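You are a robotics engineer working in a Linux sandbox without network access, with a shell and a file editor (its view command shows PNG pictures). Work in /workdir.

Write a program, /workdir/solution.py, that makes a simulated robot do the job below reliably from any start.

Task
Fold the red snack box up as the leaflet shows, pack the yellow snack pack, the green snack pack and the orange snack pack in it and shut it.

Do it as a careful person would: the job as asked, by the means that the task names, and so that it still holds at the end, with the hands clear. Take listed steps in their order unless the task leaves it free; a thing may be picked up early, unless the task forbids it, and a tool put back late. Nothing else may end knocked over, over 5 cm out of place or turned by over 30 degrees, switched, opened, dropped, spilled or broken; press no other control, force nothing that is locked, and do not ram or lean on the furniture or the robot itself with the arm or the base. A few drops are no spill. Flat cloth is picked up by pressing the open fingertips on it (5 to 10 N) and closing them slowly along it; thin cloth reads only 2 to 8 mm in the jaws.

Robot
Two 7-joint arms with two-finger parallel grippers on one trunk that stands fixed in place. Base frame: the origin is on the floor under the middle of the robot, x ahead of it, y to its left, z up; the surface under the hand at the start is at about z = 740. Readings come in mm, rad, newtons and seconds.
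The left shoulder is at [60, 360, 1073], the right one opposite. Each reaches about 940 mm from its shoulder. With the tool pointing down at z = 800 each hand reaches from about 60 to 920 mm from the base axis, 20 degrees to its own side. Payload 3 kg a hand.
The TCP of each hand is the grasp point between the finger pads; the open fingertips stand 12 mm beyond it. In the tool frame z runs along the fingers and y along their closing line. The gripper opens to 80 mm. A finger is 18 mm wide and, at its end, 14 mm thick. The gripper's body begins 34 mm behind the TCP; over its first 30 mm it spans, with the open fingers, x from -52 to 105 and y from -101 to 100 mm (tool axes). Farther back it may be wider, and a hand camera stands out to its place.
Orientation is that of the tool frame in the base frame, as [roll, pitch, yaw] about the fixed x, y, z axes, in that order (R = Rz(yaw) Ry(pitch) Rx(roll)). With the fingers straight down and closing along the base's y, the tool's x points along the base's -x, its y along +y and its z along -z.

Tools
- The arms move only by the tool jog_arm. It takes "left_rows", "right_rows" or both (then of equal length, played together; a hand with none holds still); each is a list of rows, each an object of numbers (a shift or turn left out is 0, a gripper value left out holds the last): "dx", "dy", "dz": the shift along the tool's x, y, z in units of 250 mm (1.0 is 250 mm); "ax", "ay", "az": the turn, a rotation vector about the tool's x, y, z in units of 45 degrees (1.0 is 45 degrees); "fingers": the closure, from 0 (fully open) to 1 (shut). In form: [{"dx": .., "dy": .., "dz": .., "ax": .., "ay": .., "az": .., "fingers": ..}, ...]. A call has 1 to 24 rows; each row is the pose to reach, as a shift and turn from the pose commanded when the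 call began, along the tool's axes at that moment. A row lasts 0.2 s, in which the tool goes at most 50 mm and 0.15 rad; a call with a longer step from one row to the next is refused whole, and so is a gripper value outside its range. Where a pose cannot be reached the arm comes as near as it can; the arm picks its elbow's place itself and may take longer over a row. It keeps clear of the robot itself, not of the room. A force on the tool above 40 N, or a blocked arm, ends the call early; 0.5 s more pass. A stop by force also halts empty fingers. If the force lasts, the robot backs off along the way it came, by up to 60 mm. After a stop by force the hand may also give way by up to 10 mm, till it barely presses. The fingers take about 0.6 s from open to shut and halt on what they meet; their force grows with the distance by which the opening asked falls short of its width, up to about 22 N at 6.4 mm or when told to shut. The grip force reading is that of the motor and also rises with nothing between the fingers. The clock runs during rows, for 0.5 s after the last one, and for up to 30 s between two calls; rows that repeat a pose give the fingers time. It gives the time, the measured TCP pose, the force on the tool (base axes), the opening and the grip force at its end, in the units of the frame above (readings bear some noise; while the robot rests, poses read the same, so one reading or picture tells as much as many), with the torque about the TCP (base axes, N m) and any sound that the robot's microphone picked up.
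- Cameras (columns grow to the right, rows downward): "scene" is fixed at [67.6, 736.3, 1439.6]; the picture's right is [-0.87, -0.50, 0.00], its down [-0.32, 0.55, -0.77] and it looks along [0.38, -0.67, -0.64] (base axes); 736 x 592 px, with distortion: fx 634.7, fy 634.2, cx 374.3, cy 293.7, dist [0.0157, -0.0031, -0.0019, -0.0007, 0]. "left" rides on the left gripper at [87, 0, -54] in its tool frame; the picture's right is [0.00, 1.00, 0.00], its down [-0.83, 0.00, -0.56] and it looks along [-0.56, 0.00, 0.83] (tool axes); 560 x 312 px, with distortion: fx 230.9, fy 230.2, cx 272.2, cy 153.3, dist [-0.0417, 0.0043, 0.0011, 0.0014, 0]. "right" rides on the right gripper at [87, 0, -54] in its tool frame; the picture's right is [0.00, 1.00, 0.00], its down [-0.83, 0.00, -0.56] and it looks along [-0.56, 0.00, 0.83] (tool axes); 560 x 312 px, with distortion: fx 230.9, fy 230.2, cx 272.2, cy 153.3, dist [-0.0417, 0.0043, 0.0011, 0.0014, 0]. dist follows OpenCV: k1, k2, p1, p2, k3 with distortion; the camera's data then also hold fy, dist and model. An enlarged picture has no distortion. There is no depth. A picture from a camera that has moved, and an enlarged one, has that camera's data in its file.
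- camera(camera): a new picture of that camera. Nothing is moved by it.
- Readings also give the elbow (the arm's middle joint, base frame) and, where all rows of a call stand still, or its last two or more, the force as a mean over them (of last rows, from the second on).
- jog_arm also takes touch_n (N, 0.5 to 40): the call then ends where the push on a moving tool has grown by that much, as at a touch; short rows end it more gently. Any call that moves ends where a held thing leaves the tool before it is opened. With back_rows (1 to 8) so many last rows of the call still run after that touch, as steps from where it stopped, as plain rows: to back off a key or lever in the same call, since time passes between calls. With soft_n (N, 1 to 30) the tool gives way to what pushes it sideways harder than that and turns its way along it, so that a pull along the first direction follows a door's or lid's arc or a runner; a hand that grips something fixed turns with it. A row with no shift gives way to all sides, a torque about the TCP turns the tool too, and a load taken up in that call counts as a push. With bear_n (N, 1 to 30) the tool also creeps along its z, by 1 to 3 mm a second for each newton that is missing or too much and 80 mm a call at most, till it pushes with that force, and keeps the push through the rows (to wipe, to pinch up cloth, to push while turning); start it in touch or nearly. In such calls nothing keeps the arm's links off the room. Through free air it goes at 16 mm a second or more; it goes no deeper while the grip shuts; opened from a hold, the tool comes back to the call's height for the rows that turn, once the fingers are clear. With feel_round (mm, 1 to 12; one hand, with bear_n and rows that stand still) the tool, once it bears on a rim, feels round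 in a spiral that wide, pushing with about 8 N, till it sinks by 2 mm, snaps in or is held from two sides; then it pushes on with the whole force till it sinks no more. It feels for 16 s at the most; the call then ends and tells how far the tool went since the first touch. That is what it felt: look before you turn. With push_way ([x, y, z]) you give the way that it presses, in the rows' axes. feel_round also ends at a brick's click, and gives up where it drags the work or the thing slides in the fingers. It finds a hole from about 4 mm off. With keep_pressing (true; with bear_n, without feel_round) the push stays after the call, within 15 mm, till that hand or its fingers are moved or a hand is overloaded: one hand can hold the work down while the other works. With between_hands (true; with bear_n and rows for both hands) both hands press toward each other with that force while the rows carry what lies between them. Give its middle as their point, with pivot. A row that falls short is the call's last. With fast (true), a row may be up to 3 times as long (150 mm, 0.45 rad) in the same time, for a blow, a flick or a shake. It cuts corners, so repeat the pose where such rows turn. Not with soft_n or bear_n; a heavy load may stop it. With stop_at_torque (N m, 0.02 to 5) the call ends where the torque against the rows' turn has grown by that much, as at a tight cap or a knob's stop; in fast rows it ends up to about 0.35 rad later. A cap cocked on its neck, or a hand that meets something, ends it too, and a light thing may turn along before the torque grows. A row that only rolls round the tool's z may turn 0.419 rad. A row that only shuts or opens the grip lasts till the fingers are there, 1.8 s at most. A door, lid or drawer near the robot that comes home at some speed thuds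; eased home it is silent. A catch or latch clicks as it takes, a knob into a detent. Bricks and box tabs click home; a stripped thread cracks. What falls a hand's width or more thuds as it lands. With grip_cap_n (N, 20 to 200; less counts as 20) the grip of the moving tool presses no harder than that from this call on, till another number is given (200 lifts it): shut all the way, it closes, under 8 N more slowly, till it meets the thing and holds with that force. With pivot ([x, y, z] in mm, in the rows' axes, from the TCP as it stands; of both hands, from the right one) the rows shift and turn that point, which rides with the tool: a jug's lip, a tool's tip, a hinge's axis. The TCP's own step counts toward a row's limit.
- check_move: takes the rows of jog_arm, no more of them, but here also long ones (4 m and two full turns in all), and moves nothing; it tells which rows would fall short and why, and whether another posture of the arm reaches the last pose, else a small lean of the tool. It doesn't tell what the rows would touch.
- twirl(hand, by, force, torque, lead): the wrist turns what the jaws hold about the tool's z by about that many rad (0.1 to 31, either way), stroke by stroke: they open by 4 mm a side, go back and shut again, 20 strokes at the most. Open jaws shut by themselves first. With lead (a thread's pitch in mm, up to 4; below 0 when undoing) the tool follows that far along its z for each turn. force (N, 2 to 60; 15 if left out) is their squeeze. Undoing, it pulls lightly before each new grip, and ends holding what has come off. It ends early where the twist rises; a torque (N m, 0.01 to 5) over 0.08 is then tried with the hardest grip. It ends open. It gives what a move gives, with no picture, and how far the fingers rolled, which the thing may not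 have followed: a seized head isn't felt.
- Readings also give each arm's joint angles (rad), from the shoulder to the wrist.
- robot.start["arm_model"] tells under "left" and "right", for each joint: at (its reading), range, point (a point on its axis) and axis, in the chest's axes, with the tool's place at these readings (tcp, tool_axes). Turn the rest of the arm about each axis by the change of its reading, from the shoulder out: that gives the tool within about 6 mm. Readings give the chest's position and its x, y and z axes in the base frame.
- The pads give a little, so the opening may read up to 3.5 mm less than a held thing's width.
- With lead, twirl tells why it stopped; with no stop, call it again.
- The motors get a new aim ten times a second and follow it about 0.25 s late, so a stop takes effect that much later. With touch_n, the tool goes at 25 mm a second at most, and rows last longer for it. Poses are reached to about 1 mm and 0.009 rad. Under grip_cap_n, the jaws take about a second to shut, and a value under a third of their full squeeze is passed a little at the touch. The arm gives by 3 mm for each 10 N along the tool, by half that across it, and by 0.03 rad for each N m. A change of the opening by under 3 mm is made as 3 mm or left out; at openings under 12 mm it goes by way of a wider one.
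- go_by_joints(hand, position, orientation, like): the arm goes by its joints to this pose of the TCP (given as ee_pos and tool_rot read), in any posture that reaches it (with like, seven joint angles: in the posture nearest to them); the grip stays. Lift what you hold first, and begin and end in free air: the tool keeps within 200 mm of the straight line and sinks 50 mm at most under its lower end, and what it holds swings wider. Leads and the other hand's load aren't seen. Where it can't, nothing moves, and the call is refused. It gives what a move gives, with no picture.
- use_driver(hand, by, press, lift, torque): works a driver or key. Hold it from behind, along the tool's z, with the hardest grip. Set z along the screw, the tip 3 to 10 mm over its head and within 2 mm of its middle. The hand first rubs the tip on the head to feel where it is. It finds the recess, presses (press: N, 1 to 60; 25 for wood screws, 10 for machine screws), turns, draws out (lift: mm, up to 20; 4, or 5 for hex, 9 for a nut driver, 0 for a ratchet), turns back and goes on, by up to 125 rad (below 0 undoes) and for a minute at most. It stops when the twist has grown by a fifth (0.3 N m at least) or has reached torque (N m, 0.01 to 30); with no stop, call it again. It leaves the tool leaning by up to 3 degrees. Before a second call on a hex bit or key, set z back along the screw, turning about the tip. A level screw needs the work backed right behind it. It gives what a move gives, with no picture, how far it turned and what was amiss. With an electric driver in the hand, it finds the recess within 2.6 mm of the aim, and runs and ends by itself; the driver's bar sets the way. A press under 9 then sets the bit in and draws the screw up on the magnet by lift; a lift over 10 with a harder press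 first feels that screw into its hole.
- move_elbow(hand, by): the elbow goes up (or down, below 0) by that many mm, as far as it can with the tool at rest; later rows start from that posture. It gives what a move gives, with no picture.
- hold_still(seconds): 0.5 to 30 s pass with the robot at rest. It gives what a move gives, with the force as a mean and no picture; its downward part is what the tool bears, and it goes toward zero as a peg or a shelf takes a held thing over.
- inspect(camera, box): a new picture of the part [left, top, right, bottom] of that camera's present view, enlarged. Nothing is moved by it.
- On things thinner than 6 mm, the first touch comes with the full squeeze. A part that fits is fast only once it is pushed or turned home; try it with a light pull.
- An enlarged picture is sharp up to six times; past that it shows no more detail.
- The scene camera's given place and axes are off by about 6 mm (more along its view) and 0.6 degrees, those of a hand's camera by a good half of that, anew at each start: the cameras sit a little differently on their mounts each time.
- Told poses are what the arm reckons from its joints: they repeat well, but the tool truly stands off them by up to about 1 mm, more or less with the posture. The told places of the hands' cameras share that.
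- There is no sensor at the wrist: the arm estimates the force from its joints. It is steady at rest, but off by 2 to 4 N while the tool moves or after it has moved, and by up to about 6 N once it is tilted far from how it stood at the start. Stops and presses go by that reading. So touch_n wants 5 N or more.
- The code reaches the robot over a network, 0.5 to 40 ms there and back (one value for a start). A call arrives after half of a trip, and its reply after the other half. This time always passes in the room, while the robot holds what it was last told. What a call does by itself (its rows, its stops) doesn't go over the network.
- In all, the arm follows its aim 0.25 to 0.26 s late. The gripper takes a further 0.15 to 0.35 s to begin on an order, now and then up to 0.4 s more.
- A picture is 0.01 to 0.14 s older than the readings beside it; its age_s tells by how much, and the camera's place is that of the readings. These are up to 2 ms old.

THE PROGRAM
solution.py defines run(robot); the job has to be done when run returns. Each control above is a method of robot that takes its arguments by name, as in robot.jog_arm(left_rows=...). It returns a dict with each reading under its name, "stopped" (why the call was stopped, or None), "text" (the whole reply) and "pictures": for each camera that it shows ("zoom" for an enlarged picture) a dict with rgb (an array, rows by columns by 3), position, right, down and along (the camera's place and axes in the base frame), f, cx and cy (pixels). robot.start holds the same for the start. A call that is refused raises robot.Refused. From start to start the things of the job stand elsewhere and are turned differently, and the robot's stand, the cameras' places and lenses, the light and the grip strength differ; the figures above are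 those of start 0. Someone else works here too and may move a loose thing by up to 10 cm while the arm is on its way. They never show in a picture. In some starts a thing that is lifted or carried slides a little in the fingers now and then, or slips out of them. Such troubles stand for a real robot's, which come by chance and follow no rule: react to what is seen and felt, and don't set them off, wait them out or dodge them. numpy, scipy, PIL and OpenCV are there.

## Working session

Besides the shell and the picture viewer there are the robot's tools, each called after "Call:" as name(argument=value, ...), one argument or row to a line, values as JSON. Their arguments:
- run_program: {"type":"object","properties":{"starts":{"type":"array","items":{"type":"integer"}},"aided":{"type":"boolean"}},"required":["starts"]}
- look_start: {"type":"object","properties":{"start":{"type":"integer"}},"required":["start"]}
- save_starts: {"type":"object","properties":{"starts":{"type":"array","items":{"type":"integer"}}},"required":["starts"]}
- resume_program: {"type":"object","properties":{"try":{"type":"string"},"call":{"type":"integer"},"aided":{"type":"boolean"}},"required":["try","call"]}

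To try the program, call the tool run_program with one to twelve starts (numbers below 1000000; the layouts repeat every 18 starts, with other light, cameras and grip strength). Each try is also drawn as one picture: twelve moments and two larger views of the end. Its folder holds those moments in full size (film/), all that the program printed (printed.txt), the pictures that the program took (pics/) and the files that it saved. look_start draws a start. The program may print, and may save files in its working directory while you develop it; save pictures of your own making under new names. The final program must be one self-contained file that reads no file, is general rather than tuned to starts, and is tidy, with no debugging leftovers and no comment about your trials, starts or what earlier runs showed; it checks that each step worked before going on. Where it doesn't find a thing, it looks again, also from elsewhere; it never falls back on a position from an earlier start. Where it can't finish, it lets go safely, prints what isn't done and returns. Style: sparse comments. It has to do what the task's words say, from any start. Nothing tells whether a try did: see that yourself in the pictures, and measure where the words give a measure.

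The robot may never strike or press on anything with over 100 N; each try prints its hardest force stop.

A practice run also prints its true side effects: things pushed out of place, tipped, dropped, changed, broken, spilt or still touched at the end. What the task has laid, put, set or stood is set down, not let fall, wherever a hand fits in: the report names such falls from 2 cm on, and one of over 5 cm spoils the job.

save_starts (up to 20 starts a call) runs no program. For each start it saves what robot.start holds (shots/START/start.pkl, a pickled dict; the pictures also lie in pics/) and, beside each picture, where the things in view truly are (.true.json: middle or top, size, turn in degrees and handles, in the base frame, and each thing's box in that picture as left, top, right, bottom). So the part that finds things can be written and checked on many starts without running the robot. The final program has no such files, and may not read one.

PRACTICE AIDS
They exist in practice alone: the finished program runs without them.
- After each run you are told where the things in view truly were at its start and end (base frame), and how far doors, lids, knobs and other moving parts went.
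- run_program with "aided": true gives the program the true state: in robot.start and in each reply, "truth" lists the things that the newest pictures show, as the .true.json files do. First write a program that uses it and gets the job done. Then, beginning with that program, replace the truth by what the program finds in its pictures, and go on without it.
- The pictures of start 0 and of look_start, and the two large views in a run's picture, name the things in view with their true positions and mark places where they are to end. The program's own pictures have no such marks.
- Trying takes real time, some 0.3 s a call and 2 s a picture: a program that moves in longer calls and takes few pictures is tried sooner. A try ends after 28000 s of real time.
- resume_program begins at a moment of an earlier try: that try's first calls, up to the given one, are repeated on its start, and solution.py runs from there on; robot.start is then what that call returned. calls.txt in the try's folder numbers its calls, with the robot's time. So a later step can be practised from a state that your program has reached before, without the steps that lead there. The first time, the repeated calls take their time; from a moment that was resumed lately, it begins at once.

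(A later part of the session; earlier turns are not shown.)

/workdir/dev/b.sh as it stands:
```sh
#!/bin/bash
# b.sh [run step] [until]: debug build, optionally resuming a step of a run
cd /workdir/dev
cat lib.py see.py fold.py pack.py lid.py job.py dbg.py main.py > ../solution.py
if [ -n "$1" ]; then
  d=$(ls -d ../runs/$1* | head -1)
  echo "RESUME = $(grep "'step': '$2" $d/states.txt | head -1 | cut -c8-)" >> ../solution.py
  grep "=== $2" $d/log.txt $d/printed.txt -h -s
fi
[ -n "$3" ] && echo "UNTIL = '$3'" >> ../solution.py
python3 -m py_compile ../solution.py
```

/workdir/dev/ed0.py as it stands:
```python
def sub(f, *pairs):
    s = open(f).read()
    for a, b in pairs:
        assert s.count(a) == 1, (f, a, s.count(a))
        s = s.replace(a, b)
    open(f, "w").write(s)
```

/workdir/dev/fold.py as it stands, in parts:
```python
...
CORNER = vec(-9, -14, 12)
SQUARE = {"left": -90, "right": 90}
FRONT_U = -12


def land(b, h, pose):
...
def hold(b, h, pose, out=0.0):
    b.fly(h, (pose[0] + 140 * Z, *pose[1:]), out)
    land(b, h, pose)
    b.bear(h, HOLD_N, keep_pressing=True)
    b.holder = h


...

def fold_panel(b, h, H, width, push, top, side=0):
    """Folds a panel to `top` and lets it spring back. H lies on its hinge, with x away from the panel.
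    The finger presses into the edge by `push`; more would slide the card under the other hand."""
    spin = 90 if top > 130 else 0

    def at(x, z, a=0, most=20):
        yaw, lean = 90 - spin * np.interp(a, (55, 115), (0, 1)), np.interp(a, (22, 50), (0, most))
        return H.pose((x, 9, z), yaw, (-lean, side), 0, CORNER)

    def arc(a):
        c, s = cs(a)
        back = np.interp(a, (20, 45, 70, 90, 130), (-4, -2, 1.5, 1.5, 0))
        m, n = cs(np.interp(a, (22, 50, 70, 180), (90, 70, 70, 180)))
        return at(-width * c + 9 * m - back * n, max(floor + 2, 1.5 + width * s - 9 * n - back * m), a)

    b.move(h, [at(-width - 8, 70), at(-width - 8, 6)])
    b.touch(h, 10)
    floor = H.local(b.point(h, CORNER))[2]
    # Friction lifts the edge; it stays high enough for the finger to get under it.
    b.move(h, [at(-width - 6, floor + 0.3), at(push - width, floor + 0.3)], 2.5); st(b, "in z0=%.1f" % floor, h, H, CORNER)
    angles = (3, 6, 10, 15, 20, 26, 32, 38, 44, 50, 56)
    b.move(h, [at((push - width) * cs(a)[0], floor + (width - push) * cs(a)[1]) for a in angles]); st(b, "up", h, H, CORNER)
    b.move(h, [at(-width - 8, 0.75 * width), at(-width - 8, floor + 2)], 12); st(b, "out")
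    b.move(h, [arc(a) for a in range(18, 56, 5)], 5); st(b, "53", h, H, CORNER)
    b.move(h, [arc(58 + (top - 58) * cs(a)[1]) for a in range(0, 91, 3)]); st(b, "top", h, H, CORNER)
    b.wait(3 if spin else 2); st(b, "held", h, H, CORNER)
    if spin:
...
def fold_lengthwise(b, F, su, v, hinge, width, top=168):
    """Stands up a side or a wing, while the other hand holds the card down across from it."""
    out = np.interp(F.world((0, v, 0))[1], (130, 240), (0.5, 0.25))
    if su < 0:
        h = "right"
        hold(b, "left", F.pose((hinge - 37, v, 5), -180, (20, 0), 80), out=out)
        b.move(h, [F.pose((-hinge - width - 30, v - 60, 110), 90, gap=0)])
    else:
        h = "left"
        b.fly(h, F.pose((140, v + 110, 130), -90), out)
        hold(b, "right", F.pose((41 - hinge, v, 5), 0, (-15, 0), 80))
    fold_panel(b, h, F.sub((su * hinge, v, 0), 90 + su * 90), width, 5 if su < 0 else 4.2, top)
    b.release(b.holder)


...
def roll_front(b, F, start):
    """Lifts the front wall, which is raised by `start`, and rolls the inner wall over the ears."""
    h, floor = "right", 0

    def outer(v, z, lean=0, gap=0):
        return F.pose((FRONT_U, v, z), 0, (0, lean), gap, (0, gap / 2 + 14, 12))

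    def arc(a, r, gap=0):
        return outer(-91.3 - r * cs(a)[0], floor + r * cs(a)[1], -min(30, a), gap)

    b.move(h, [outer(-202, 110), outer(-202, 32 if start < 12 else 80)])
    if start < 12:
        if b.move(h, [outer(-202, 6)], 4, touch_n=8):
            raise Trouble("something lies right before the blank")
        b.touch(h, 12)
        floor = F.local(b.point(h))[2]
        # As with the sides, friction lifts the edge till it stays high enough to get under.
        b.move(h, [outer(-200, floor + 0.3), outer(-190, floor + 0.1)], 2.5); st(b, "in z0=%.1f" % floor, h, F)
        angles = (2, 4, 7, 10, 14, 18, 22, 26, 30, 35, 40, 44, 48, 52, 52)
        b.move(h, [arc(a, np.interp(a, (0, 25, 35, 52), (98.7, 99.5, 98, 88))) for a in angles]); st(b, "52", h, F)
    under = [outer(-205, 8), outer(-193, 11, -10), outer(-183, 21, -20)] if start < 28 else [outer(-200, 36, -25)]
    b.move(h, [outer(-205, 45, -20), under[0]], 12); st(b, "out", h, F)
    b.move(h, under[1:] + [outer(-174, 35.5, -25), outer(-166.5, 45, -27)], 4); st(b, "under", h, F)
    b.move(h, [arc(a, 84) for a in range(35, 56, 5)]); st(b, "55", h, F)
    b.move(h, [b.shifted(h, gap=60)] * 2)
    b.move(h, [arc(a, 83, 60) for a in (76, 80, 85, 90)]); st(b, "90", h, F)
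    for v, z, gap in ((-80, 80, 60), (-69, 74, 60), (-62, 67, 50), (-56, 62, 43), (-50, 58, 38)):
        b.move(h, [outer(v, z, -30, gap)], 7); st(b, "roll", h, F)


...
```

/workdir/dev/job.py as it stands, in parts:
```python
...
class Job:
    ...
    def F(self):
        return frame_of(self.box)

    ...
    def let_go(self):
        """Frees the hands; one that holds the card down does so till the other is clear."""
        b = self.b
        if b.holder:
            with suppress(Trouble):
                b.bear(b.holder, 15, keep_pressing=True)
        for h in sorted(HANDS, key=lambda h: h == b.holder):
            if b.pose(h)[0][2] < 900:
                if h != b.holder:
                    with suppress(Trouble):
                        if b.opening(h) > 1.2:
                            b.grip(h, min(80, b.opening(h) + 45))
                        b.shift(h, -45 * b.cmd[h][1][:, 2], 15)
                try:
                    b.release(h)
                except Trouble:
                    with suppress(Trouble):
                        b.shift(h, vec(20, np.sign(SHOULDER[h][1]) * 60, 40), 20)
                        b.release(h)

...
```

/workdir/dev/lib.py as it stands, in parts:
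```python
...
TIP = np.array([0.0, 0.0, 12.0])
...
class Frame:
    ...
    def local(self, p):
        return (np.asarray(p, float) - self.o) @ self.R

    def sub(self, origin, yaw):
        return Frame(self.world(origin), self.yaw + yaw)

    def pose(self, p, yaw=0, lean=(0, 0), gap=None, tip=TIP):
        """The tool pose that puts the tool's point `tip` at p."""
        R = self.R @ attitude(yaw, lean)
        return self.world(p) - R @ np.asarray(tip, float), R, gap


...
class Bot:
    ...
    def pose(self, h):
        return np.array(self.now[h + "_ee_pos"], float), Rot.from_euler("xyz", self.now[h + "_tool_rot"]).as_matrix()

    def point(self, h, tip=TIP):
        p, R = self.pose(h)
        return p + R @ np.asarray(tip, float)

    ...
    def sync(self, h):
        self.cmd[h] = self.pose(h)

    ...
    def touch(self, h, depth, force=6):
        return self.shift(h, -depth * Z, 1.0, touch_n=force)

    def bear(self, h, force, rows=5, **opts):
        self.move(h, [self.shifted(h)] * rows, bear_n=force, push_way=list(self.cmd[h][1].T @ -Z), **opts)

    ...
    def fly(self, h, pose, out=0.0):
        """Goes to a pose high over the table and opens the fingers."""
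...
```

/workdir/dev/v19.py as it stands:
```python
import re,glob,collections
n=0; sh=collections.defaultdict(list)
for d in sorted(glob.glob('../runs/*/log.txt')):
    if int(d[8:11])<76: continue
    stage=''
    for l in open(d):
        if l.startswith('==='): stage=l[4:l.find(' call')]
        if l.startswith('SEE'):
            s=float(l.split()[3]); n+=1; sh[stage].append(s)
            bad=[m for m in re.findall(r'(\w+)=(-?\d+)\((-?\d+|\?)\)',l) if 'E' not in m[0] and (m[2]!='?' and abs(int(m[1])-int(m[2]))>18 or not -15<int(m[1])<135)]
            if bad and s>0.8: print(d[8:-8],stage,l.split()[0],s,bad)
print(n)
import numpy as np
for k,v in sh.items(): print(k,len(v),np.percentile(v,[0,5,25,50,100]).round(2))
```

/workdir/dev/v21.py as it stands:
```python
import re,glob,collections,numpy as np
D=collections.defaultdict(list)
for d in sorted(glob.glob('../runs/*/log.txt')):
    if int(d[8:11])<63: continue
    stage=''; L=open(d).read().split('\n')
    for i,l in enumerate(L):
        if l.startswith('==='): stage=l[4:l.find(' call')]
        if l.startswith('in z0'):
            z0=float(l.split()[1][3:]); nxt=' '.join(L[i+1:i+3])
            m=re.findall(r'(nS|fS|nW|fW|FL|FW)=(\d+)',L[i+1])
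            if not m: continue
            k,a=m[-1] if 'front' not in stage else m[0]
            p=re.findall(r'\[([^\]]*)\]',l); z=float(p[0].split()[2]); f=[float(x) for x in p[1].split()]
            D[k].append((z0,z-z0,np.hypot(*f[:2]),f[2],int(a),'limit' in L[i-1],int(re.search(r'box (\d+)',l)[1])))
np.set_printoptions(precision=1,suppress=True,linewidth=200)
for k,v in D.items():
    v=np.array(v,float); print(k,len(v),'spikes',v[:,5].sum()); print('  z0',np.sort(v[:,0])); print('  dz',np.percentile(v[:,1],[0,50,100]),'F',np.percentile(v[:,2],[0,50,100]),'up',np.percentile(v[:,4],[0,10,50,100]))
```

```bash
cd /workdir/dev && mkdir -p old/c15 && cp lib.py see.py fold.py pack.py lid.py job.py old/c15/ && python3 - <<'E'
from ed0 import sub
sub('job.py',
("""        if b.holder:
            with suppress(Trouble):
                b.bear(b.holder, 15, keep_pressing=True)
""",""),
)
sub('fold.py',
("""def fold_panel(b, h, H, width, push, top, side=0):
    \"\"\"Folds a panel to `top` and lets it spring back. H lies on its hinge, with x away from the panel.
    The finger presses into the edge by `push`; more would slide the card under the other hand.\"\"\"
""","""def sink(b, h, F, tip, level):
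    \"\"\"Lowers a fingertip gently to a level, by its reading; returns the level reached.\"\"\"
    b.sync(h)
    b.touch(h, F.local(b.point(h, tip))[2] - level)
    return F.local(b.point(h, tip))[2]


def fold_panel(b, h, H, width, push, top, side=0, level=SKIM):
    \"\"\"Folds a panel to `top` and lets it spring back. H lies on its hinge, with x away from the panel.
    The finger presses into the edge by `push`; more would slide the card under the other hand.\"\"\"
"""),
("""    b.touch(h, 10)
    floor = H.local(b.point(h, CORNER))[2]
""","""    floor = sink(b, h, H, CORNER, level)
"""),
("""        b.touch(h, 12)
        floor = F.local(b.point(h))[2]
""","""        floor = sink(b, h, F, TIP, SKIM)
"""),
("""FRONT_U = -12
""","""FRONT_U = -12
SKIM = 0.5
"""),
("""        h = "right"
        hold(b, "left", F.pose((hinge - 37""","""        # This edge overhangs the board.
        h, push, level = "right", 5, -4
        hold(b, "left", F.pose((hinge - 37"""),
("""        h = "left"
        b.fly(h, F.pose((140""","""        h, push, level = "left", 4.2, SKIM
        b.fly(h, F.pose((140"""),
("width, 5 if su < 0 else 4.2, top)","width, push, top, level=level)"),
)
E
cat pack.py; ./b.sh
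```

```text
# ---------------------------------------------------------------- packing

PACK_RIM = np.insert(beads(mirrored([(60, -21), (60, 21)])), 2, 0, axis=1)
# The tray's walls, thickened by the slant of the fingers; the back is open between the ears.
TRAY_RIM = np.array([(u, v, 0) for half in (76, 87, 98)
                     for u, v in beads(mirrored([(half, -half - 1), (half, half + 1)])) if v < 0 or abs(u) > 27])


def plan_grip(P, obstacles):
    """The fingers' room, the place along the pack, as near its middle as they have room, and their gap."""
    x, y, _ = P.local(obstacles).T
    grips = [(0, 72)] + [(at, 54) for at in (0, -16, 16, -32, 32, -48, 48)]
    rooms = [min(5, np.maximum(np.abs(x - at) - 9, np.abs(y) - gap / 2 - 14).min()) for at, gap in grips]
    return max(rooms), *grips[np.argmax(rooms)]


def grip_pack(b, P, offset, gap, floor):
    """Reaches down to just over `floor`; tells whether the pack is held."""
    h = "right"

    def over(z):
        return P.pose((offset, 0, z), wrap(P.yaw, 90, 180) - P.yaw, gap=gap)

    b.move(h, [over(90), over(55)], 30)
    if b.move(h, [over(9)], 4, touch_n=8) or b.touch(h, 6.5 - floor, 8):
        b.shift(h, 4 * Z)
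    st(b, "down", h, P)
    if P.local(b.point(h))[2] < 34 and 39.3 < b.grip(h, 38) < 46:
        st(b, "grip %.1f %.0fN" % (b.opening(h), b.now["right_grasp_force"]), h, P)
        return True
    b.grip(h, gap)
    b.shift(h, 70 * Z)
    return False


def draw_pack(b, P, side, F, board):
    """Draws a pack sideways with the fingertips on its top; one that stands on edge falls flat."""
    h = "right"
    hold_lid(b, F, board)
    b.move(h, [P.pose((0, 3 * side, z), wrap(P.yaw + 90, 90, 180) - P.yaw, gap=0) for z in (110, 80)])
    if b.touch(h, 74):
        st(b, "on top", h, P)
        b.move(h, [b.shifted(h, 40 * side * P.R[:, 1])], 4, bear_n=5); st(b, "drawn", h, P)
    b.release(h)
    b.release("left")


def carry_pack(b, P, offset, F, v):
    """Sets the pack, taken at P, down across the tray at v."""
    h, yaw = "right", wrap(P.yaw, 90, 180)
    end = 180 * round(yaw / 180)
    u = offset * cs(end + P.yaw - yaw)[0]
    way = [P.pose((offset, 0, 72), yaw - P.yaw)] + [F.pose((u, v, z), end) for z in (72, 30)]
    try:
        b.move(h, way, 25, carry=True); st(b, "over %.1f" % b.opening(h), h, F)
    finally:
        if b.opening(h) > 39.3:
            b.touch(h, F.local(b.point(h))[2] - 2); st(b, "set", h, F)
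    b.grip(h, 50)
    b.shift(h, 70 * Z, 20)


def push_pack(b, F, v, goal):
    """Pushes the pack at v towards the front wall."""
    def at(v, z):
        return F.pose((0, v + 35, z), gap=0)

    b.move("right", [at(v + 7, 110), at(v + 7, 30)])
    if b.move("right", [at(v + 7, 10)], 3, touch_n=8):
        raise Trouble("no room behind the pack")
    b.move("right", [at(goal, 10), at(goal + 5, 10)], 8); st(b, "pushed", "right", F)
    b.shift("right", 80 * Z)
```

Call:
run_program(
  starts=[2,5,10,12],
  aided=true,
)

```text
start 2: the program ran to its end; ended at 945 s after 436 calls; force stops 0; side effects: none; picture: runs/102_start2/film.png
truly, at the start (base frame, mm): red snack box middle [447.0, 275.0, 753.0], turned -5.0 degrees; yellow snack pack middle [596.0, -65.0, 762.0], turned -53.0 degrees; red snack box inside top [447.0, 277.0, 755.0], turned -5.0 degrees; green snack pack middle [489.0, -92.0, 762.0], turned -92.0 degrees; orange snack pack middle [359.0, -80.0, 762.0], turned -108.0 degrees; red snack box right back ear middle [568.0, 380.0, 753.0], turned to 0.0 degrees (shut 90.0, open 0.0); red snack box right lid wing middle [569.0, 495.0, 753.0], turned to 0.0 degrees (shut 90.0, open 0.0); red snack box back wall middle [458.0, 391.0, 753.0], turned to -0.0 degrees (shut 90.0, open 0.0); red snack box lid middle [468.0, 502.0, 753.0], turned to 0.0 degrees (shut 90.0, open 0.0); red snack box inner wall middle [431.0, 104.0, 753.0], turned to 0.0 degrees (shut 90.0, open 0.0); red snack box wall top middle [433.0, 132.0, 753.0], turned to -0.0 degrees (shut 90.0, open 0.0); red snack box right side middle [558.0, 265.0, 753.0], turned to 0.0 degrees (shut 90.0, open 0.0); red snack box right front ear middle [546.0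, 148.0, 753.0], turned to -0.0 degrees (shut 90.0, open 0.0); red snack box left lid wing middle [368.0, 514.0, 753.0], turned to 0.0 degrees (shut 90.0, open 0.0); red snack box left back ear middle [347.0, 401.0, 753.0], turned to 0.0 degrees (shut 90.0, open 0.0); red snack box lid flap middle [478.0, 608.0, 753.0], turned to -0.0 degrees (shut 90.0, open 0.0)
truly, at the end (base frame, mm): red snack box middle [419.0, -59.0, 753.0], turned 0.0 degrees; red snack box inside top [419.0, -57.0, 755.0], turned 0.0 degrees; red snack box wall top middle [419.0, -148.0, 803.0], turned to 84.1 degrees (shut 90.0, open 0.0); red snack box front wall middle [419.0, -151.0, 778.0], turned to 89.4 degrees (shut 90.0, open 0.0); red snack box inner wall middle [419.0, -144.0, 779.0], turned to 95.1 degrees (shut 90.0, open 0.0); red snack box lid flap middle [419.0, -139.0, 781.0], turned to 86.6 degrees (shut 90.0, open 0.0); red snack box lid middle [419.0, -52.0, 802.0], turned to 93.1 degrees (shut 90.0, open 0.0); red snack box right lid wing middle [499.0, -55.0, 783.0], turned to 95.1 degrees (shut 90.0, open 0.0); red snack box right side middle [505.0, -59.0, 778.0], turned to 90.7 degrees (shut 90.0, open 0.0); red snack box left lid wing middle [338.0, -55.0, 782.0], turned to 92.5 degrees (shut 90.0, open 0.0); red snack box left side middle [333.0, -59.0, 778.0], turned to 91.1 degrees (shut 90.0, open 0.0); order box board middle [490.0, 208.0, 746.0], turned -90.0 degrees
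truly, parts that move: red snack box right back ear turns from 90 (shut) to 0 (open) degrees: 0 at the start, -60.7 to 153.1 on the way, 89.5 at the end; red snack box right lid wing turns from 90 (shut) to 0 (open) degrees: 0 at the start, 0 to 164.3 on the way, 95.1 at the end; red snack box back wall turns from 90 (shut) to 0 (open) degrees: -0 at the start, -0.8 to 90.5 on the way, 87.5 at the end; red snack box lid turns from 90 (shut) to 0 (open) degrees: 0 at the start, -1.4 to 93.1 on the way, 93.1 at the end; red snack box inner wall turns from 90 (shut) to 0 (open) degrees: 0 at the start, 0 to 109 on the way, 95.1 at the end; red snack box wall top turns from 90 (shut) to 0 (open) degrees: -0 at the start, -0.1 to 98.7 on the way, 84.1 at the end; red snack box right side turns from 90 (shut) to 0 (open) degrees: 0 at the start, 0 to 155.3 on the way, 90.7 at the end; red snack box right front ear turns from 90 (shut) to 0 (open) degrees: -0 at the start, -53 to 153.9 on the way, 89.6 at the end
end t=945 box 419,-59,753 y0 t0 nS=91 fS=91 nFE=90 fFE=90 FW=89 WT=84 IW=95 LID=93 nW=92 fW=95 FL=87 bw~87

start 5: the program ran to its end; ended at 959 s after 455 calls; force stops 0; side effects: none; picture: runs/102_start5/film.png
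truly, at the start (base frame, mm): red snack box middle [636.0, 153.0, 753.0], turned -1.0 degrees; yellow snack pack middle [758.0, -195.0, 762.0], turned 14.0 degrees; red snack box inside top [636.0, 155.0, 755.0], turned -1.0 degrees; green snack pack middle [720.0, -82.0, 762.0], turned 11.0 degrees; orange snack pack middle [479.0, -183.0, 762.0], turned -68.0 degrees; red snack box left side middle [525.0, 154.0, 753.0], turned to 0.0 degrees (shut 90.0, open 0.0); red snack box left back ear middle [526.0, 270.0, 753.0], turned to 0.0 degrees (shut 90.0, open 0.0); red snack box left front ear middle [524.0, 37.0, 753.0], turned to -0.0 degrees (shut 90.0, open 0.0); order box board middle [636.0, 160.0, 746.0], turned -91.0 degrees; red snack box back wall middle [637.0, 270.0, 753.0], turned to -0.0 degrees (shut 90.0, open 0.0); red snack box front wall middle [635.0, 37.0, 753.0], turned to -0.0 degrees (shut 90.0, open 0.0); red snack box inner wall middle [635.0, -18.0, 753.0], turned to 0.0 degrees (shut 90.0, open 0.0); red snack box wall top middle [635.0, 9.0, 753.0], turned to -0.0 degrees (shut 90.0, open 0.0); red snack box left lid wing middle [537.0, 385.0, 753.0], turned to 0.0 degrees (shut 90.0, open 0.0); red snack box right side middle [747.0, 152.0, 753.0], turned to 0.0 degrees (shut 90.0, open 0.0); red snack box lid middle [638.0, 381.0, 753.0], turned to 0.0 degrees (shut 90.0, open 0.0)
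truly, at the end (base frame, mm): red snack box inside top [570.0, -78.0, 755.0], turned 0.0 degrees; red snack box wall top middle [569.0, -168.0, 803.0], turned to 85.1 degrees (shut 90.0, open 0.0); red snack box front wall middle [569.0, -171.0, 778.0], turned to 89.4 degrees (shut 90.0, open 0.0); red snack box inner wall middle [569.0, -164.0, 779.0], turned to 94.1 degrees (shut 90.0, open 0.0); red snack box lid flap middle [569.0, -160.0, 780.0], turned to 86.6 degrees (shut 90.0, open 0.0); red snack box left side middle [483.0, -79.0, 778.0], turned to 91.1 degrees (shut 90.0, open 0.0); red snack box left lid wing middle [488.0, -75.0, 782.0], turned to 92.2 degrees (shut 90.0, open 0.0); red snack box lid middle [570.0, -72.0, 801.0], turned to 93.2 degrees (shut 90.0, open 0.0); red snack box right lid wing middle [650.0, -76.0, 782.0], turned to 93.6 degrees (shut 90.0, open 0.0); red snack box right side middle [656.0, -80.0, 778.0], turned to 90.1 degrees (shut 90.0, open 0.0)
truly, parts that move: red snack box left side turns from 90 (shut) to 0 (open) degrees: 0 at the start, -0.1 to 157.7 on the way, 91.1 at the end; red snack box left back ear turns from 90 (shut) to 0 (open) degrees: 0 at the start, -68.3 to 153.4 on the way, 89.5 at the end; red snack box left front ear turns from 90 (shut) to 0 (open) degrees: -0 at the start, -68.4 to 154.1 on the way, 89.6 at the end; red snack box back wall turns from 90 (shut) to 0 (open) degrees: -0 at the start, -1.1 to 90.5 on the way, 87.6 at the end; red snack box front wall turns from 90 (shut) to 0 (open) degrees: -0 at the start, -0 to 90.5 on the way, 89.4 at the end; red snack box inner wall turns from 90 (shut) to 0 (open) degrees: 0 at the start, -0.5 to 104.4 on the way, 94.1 at the end; red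 snack box wall top turns from 90 (shut) to 0 (open) degrees: -0 at the start, -0.1 to 98.3 on the way, 85.1 at the end; red snack box left lid wing turns from 90 (shut) to 0 (open) degrees: 0 at the start, 0 to 159.3 on the way, 92.2 at the end
end t=959 box 570,-79,753 y0 t0 nS=91 fS=90 nFE=90 fFE=90 FW=89 WT=85 IW=94 LID=93 nW=92 fW=94 FL=87 bw~88

start 10: the program ran to its end; ended at 1029 s after 487 calls; force stops 1, the hardest at 40 N; side effects: none; picture: runs/102_start10/film.png
truly, at the start (base frame, mm): red snack box middle [436.0, 162.0, 753.0], turned 0.0 degrees; yellow snack pack middle [573.0, -101.0, 762.0], turned -5.0 degrees; red snack box inside top [436.0, 164.0, 755.0], turned 0.0 degrees; green snack pack middle [437.0, -131.0, 762.0], turned -92.0 degrees; orange snack pack middle [312.0, -127.0, 762.0], turned -155.0 degrees; red snack box right back ear middle [547.0, 278.0, 753.0], turned to 0.0 degrees (shut 90.0, open 0.0); red snack box right side middle [548.0, 162.0, 753.0], turned to 0.0 degrees (shut 90.0, open 0.0); red snack box back wall middle [436.0, 278.0, 753.0], turned to -0.0 degrees (shut 90.0, open 0.0); order box board middle [436.0, 169.0, 746.0], turned -90.0 degrees; red snack box right lid wing middle [538.0, 393.0, 753.0], turned to 0.0 degrees (shut 90.0, open 0.0); order box leaflet middle [776.0, 84.0, 873.0], turned -94.0 degrees; red snack box right front ear middle [548.0, 45.0, 753.0], turned to -0.0 degrees (shut 90.0, open 0.0); red snack box lid middle [436.0, 389.0, 753.0], turned to 0.0 degrees (shut 90.0, open 0.0); red snack box front wall middle [437.0, 46.0, 753.0], turned to -0.0 degrees (shut 90.0, open 0.0); red snack box wall top middle [437.0, 18.0, 753.0], turned to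 -0.0 degrees (shut 90.0, open 0.0); red snack box left back ear middle [325.0, 278.0, 753.0], turned to 0.0 degrees (shut 90.0, open 0.0)
truly, at the end (base frame, mm): red snack box middle [442.0, -80.0, 753.0], turned 0.0 degrees; red snack box inside top [442.0, -79.0, 755.0], turned 0.0 degrees; red snack box wall top middle [441.0, -169.0, 803.0], turned to 84.6 degrees (shut 90.0, open 0.0); red snack box front wall middle [441.0, -172.0, 778.0], turned to 89.4 degrees (shut 90.0, open 0.0); red snack box inner wall middle [441.0, -165.0, 779.0], turned to 94.5 degrees (shut 90.0, open 0.0); red snack box lid flap middle [441.0, -161.0, 777.0], turned to 85.6 degrees (shut 90.0, open 0.0); red snack box lid middle [442.0, -73.0, 800.0], turned to 94.2 degrees (shut 90.0, open 0.0); red snack box right side middle [528.0, -81.0, 778.0], turned to 90.3 degrees (shut 90.0, open 0.0); red snack box left side middle [356.0, -80.0, 778.0], turned to 91.4 degrees (shut 90.0, open 0.0); red snack box right lid wing middle [522.0, -77.0, 781.0], turned to 94.7 degrees (shut 90.0, open 0.0); red snack box left lid wing middle [360.0, -75.0, 781.0], turned to 90.6 degrees (shut 90.0, open 0.0); order box board middle [437.0, 169.0, 746.0], turned -90.0 degrees; red snack box back wall middle [443.0, 12.0, 778.0], turned to 87.6 degrees (shut 90.0, open 0.0); red snack box left back ear middle [384.0, 8.0, 777.0], turned to 89.5 degrees (shut 90.0, open 0.0)
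truly, parts that move: red snack box right back ear turns from 90 (shut) to 0 (open) degrees: 0 at the start, -59.1 to 152.3 on the way, 89.5 at the end; red snack box right side turns from 90 (shut) to 0 (open) degrees: 0 at the start, 0 to 154.8 on the way, 90.3 at the end; red snack box back wall turns from 90 (shut) to 0 (open) degrees: -0 at the start, -0.4 to 90.5 on the way, 87.6 at the end; red snack box right lid wing turns from 90 (shut) to 0 (open) degrees: 0 at the start, 0 to 164.2 on the way, 94.7 at the end; red snack box right front ear turns from 90 (shut) to 0 (open) degrees: -0 at the start, -52.1 to 153.6 on the way, 89.6 at the end; red snack box lid turns from 90 (shut) to 0 (open) degrees: 0 at the start, -1.4 to 94.2 on the way, 94.2 at the end; red snack box front wall turns from 90 (shut) to 0 (open) degrees: -0 at the start, -0 to 90.5 on the way, 89.4 at the end; red snack box wall top turns from 90 (shut) to 0 (open) degrees: -0 at the start, -0.1 to 98.5 on the way, 84.6 at the end
   ! t=152.9 stopped in row 10 (right hand): the force on the tool passed its limit at 40 N  L[-1.6 -1.1  0. ] R[-1.9 -0.7  1.3]
end t=1029 box 442,-80,753 y0 t0 nS=91 fS=90 nFE=90 fFE=90 FW=89 WT=85 IW=94 LID=94 nW=91 fW=95 FL=86 bw~88

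start 12: the program ran to its end; ended at 948 s after 454 calls; force stops 0; side effects: none; picture: runs/102_start12/film.png
truly, at the start (base frame, mm): red snack box middle [445.0, 113.0, 753.0], turned 0.0 degrees; yellow snack pack middle [591.0, -181.0, 762.0], turned -33.0 degrees; red snack box inside top [445.0, 115.0, 755.0], turned 0.0 degrees; green snack pack middle [465.0, -183.0, 762.0], turned -86.0 degrees; orange snack pack middle [345.0, -207.0, 762.0], turned 96.0 degrees; red snack box back wall middle [445.0, 230.0, 753.0], turned to -0.0 degrees (shut 90.0, open 0.0); red snack box right back ear middle [556.0, 229.0, 753.0], turned to 0.0 degrees (shut 90.0, open 0.0); red snack box right side middle [556.0, 113.0, 753.0], turned to 0.0 degrees (shut 90.0, open 0.0); order box board middle [445.0, 120.0, 746.0], turned -90.0 degrees; red snack box lid middle [445.0, 341.0, 753.0], turned to 0.0 degrees (shut 90.0, open 0.0); red snack box right lid wing middle [546.0, 344.0, 753.0], turned to 0.0 degrees (shut 90.0, open 0.0); red snack box left back ear middle [334.0, 229.0, 753.0], turned to 0.0 degrees (shut 90.0, open 0.0); red snack box left side middle [334.0, 113.0, 753.0], turned to 0.0 degrees (shut 90.0, open 0.0); red snack box front wall middle [445.0, -3.0, 753.0], turned to -0.0 degrees (shut 90.0, open 0.0); red snack box right front ear middle [556.0, -4.0, 753.0], turned to -0.0 degrees (shut 90.0, open 0.0); red snack box left lid wing middle [344.0, 344.0, 753.0], turned to 0.0 degrees (shut 90.0, open 0.0)
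truly, at the end (base frame, mm): red snack box middle [452.0, -80.0, 753.0], turned -1.0 degrees; red snack box inside top [452.0, -79.0, 755.0], turned -1.0 degrees; red snack box wall top middle [451.0, -169.0, 803.0], turned to 85.7 degrees (shut 90.0, open 0.0); red snack box front wall middle [451.0, -172.0, 778.0], turned to 89.4 degrees (shut 90.0, open 0.0); red snack box inner wall middle [451.0, -165.0, 779.0], turned to 93.5 degrees (shut 90.0, open 0.0); red snack box left front ear middle [395.0, -168.0, 777.0], turned to 89.6 degrees (shut 90.0, open 0.0); red snack box lid flap middle [451.0, -161.0, 776.0], turned to 85.7 degrees (shut 90.0, open 0.0); red snack box lid middle [452.0, -74.0, 799.0], turned to 94.1 degrees (shut 90.0, open 0.0); red snack box left side middle [366.0, -80.0, 778.0], turned to 91.4 degrees (shut 90.0, open 0.0); red snack box left lid wing middle [371.0, -76.0, 780.0], turned to 91.4 degrees (shut 90.0, open 0.0); red snack box right side middle [539.0, -81.0, 778.0], turned to 90.3 degrees (shut 90.0, open 0.0); red snack box right lid wing middle [533.0, -77.0, 780.0], turned to 94.0 degrees (shut 90.0, open 0.0); red snack box back wall middle [453.0, 12.0, 778.0], turned to 88.0 degrees (shut 90.0, open 0.0); red snack box right back ear middle [512.0, 8.0, 778.0], turned to 89.5 degrees (shut 90.0, open 0.0)
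truly, parts that move: red snack box back wall turns from 90 (shut) to 0 (open) degrees: -0 at the start, -0.7 to 90.5 on the way, 88 at the end; red snack box right back ear turns from 90 (shut) to 0 (open) degrees: 0 at the start, -59 to 153 on the way, 89.5 at the end; red snack box right side turns from 90 (shut) to 0 (open) degrees: 0 at the start, 0 to 154.8 on the way, 90.3 at the end; red snack box lid turns from 90 (shut) to 0 (open) degrees: 0 at the start, -3.2 to 94.1 on the way, 94.1 at the end; red snack box right lid wing turns from 90 (shut) to 0 (open) degrees: 0 at the start, 0 to 161.6 on the way, 94 at the end; red snack box left back ear turns from 90 (shut) to 0 (open) degrees: 0 at the start, -72.5 to 153.3 on the way, 89.5 at the end; red snack box left side turns from 90 (shut) to 0 (open) degrees: 0 at the start, 0 to 159 on the way, 91.4 at the end; red snack box front wall turns from 90 (shut) to 0 (open) degrees: -0 at the start, -0 to 90.5 on the way, 89.4 at the end
pack the orange pack: stopped in row 9 (right hand): the held thing left the tool; the commanded pose is now the measured one
FAIL call 291 t=600 box 400,104,753 y-1 t0 
end t=948 box 452,-80,753 y-1 t0 nS=91 fS=90 nFE=90 fFE=90 FW=89 WT=86 IW=94 LID=94 nW=91 fW=94 FL=86 bw~88
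```

```bash
cd /workdir/dev && sed -i 's/<63: continue/<102: continue/' v21.py && python3 v21.py; grep -B4 -A4 "passed its limit" ../runs/102_start10/log.txt | cut -c1-150; grep -B6 -A8 "^FAIL" ../runs/102_start12/log.txt | cut -c1-170; sed -i 's/<76: continue/<101: continue/' v19.py; python3 v19.py | tail -9; for r in 2 5 10 12; do grep -E "^52 " ../runs/102_start$r/log.txt | cut -c1-140; done
```

```text
nS 4 spikes 0.0
  z0 [-4.5 -4.3 -4.2 -3.8]
  dz [0.2 0.5 0.9] F [3.6 5.3 9.2] up [44.  44.6 46.  46. ]
FW 4 spikes 0.0
  z0 [0.5 0.6 0.9 0.9]
  dz [-0.5 -0.1  0.3] F [ 9.3  9.6 11.3] up [17.  17.  17.5 19. ]
nW 4 spikes 0.0
  z0 [-5.  -4.3 -3.8 -3.6]
  dz [-0.5 -0.1  0.6] F [ 8.   9.1 11.3] up [42.  42.3 43.5 45. ]
fW 5 spikes 0.0
  z0 [0.4 0.4 0.8 0.9 1.8]
  dz [1.  1.4 2.1] F [10.2 10.7 12.5] up [ 0. 20. 51. 54.]
FL 4 spikes 0.0
  z0 [0.1 0.5 0.7 0.8]
  dz [-0.3 -0.2  0.3] F [10.  12.6 14.6] up [52.  52.3 53.5 54. ]
fS 3 spikes 0.0
  z0 [-0.   0.2  0.3]
  dz [-0.1  0.7  1.5] F [ 9.4  9.6 11.1] up [51.  51.2 52.  53. ]
held t=115 [40.6 10.6 16.8] F[-3.1 -3.8 14.6] gap 0.0/25N box 395,173,753 y-1 t0 nFE=-71 nBE=-71
rest t=118 box 395,173,753 y-1 t0 nS=91 nFE=-38 nBE=-38
SEE#15 l share 1.00 at 393.6 172.8 -0.8 err -0.4 -0.2 0.2 nS=93(91) nFE=5(-38) nBE=2(-38)
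in z0=1.4 t=150 [-47.4   8.5   2.8] F[ 9.3  0.  -0.5] gap 0.0/28N box 394,173,753 y-1 t0 
   ! t=152.9 stopped in row 10 (right hand): the force on the tool passed its limit at 40 N  L[-1.6 -1.1  0. ] R[-1.9 -0.7  1.3]
up t=156 [-25.2   8.9  37.8] F[ 1.2  0.6 -1.5] gap 0.0/28N box 392,174,753 y-1 t0 fS=11
out t=158 box 392,174,753 y-1 t0 
53 t=160 [-28.7   8.1  33.6] F[8.3 0.6 2.1] gap 0.0/28N box 391,176,753 y-1 t0 fS=48
   elbow t=165 left swing 55 at [ 330.  483. 1209.]
PACKS#28 y [  1. -37.] err [-0.  1.] 0 | g [2. 6.] err [0. 2.] 0 | o [ -51. -310.] err [-0.  2.] -0
offset 0 72 5
   true y [  1. -39.  13.] y0 t0 | g [ 2.  4. 13.] y0 t0 | o [ -51. -311.   10.] y96 t0
down t=596 [-0.3 -0.3  2.5] F[-0.3  1.5  0.8] gap 71.7/0N box 400,104,753 y-1 t0  bw~4
grip 41.4 15N t=598 [-0.4 -0.3  2. ] F[0.4 1.4 0.3] gap 41.4/15N box 400,104,753 y-1 t0  bw~4
pack the orange pack: stopped in row 9 (right hand): the held thing left the tool; the commanded pose is now the measured one
FAIL call 291 t=600 box 400,104,753 y-1 t0 
SEE#29 r share 0.99 at 400.3 104.1 -0.7 err 0.3 0.1 0.3 
PACKS#29 y [  1. -38.] err [-0.  1.] 0 | g [2. 6.] err [0. 2.] -1
SEE#30 r share 0.99 at 399.8 104.9 -0.8 err -0.2 0.9 0.2 
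PACKS#30 y [  2. -29.] err [ 0. 11.] 0 | g [3. 5.] err [0. 2.] -1
SEE#31 r share 0.98 at 398.5 104.5 -1.0 err -1.5 0.5 -0.0 
PACKS#31 y [  3. -29.] err [ 0. 11.] 0 | g [3. 4.] err [-0.  0.] -1
PACKS#32 y [  4. -22.] err [ 1. 18.] 0 | g [3. 4.] err [-0.  0.] -1 | o [ -34. -215.] err [1. 1.] 1
PACKS#33 y [  4. -22.] err [ 1. 18.] 0 | g [3. 4.] err [-0.  0.] -1 | o [ -35. -216.] err [-0.  1.] 1
find the blank 24 [0.99 1.   1.   1.   1.  ]
draw the blank clear 23 [0.97 0.98 1.   1.   1.  ]
fold the sides 21 [0.9  0.9  0.92 0.94 1.  ]
fold the ears 28 [0.79 0.82 0.93 0.97 0.98]
lock the front wall 23 [0.94 0.97 0.97 0.97 0.98]
fold the back wall 25 [0.84 0.91 0.94 0.96 0.98]
pack the snacks 71 [0.77 0.85 0.96 0.98 1.  ]
fold the wings and the flap 43 [0.82 0.83 0.87 0.91 0.99]
shut the lid 10 [0.85 0.91 0.99 1.   1.  ]
52 t=343 [ -11.7 -158.9   63.3] F[-0.2 -4.3  1.8] gap 0.0/23N box 425,239,753 y-4 t0 FW=19 WT=47 IW=15
52 t=353 [ -11.7 -158.4   62.9] F[-1.1 -5.1  2.2] gap 0.0/16N box 577,173,753 y-1 t0 FW=18 WT=50 IW=14
52 t=357 [ -11.6 -158.6   63.4] F[-2.  -2.8  0.1] gap 0.0/28N box 392,177,753 y-1 t0 FW=17 WT=51 IW=13
52 t=335 [ -12.4 -158.3   63.1] F[-0.6 -1.8  0. ] gap 0.0/32N box 401,107,753 y-1 t0 FW=17 WT=51 IW=13
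```

```bash
cd /workdir/dev && python3 - <<'E'
from ed0 import sub
sub('fold.py',
("""    \"\"\"Lowers a fingertip gently to a level, by its reading; returns the level reached.\"\"\"
    b.sync(h)
    b.touch(h, F.local(b.point(h, tip))[2] - level)
    return F.local(b.point(h, tip))[2]
""","""    \"\"\"Lowers a fingertip gently to just over a level; returns that level, or a higher one that it has felt.\"\"\"
    b.sync(h)
    felt = b.touch(h, F.local(b.point(h, tip))[2] - level - 1)
    return F.local(b.point(h, tip))[2] if felt else level
"""),
('"left", 4.2, SKIM','"left", 4.2, -0.2'),
)
E
./b.sh
```

```text
(no output)
```

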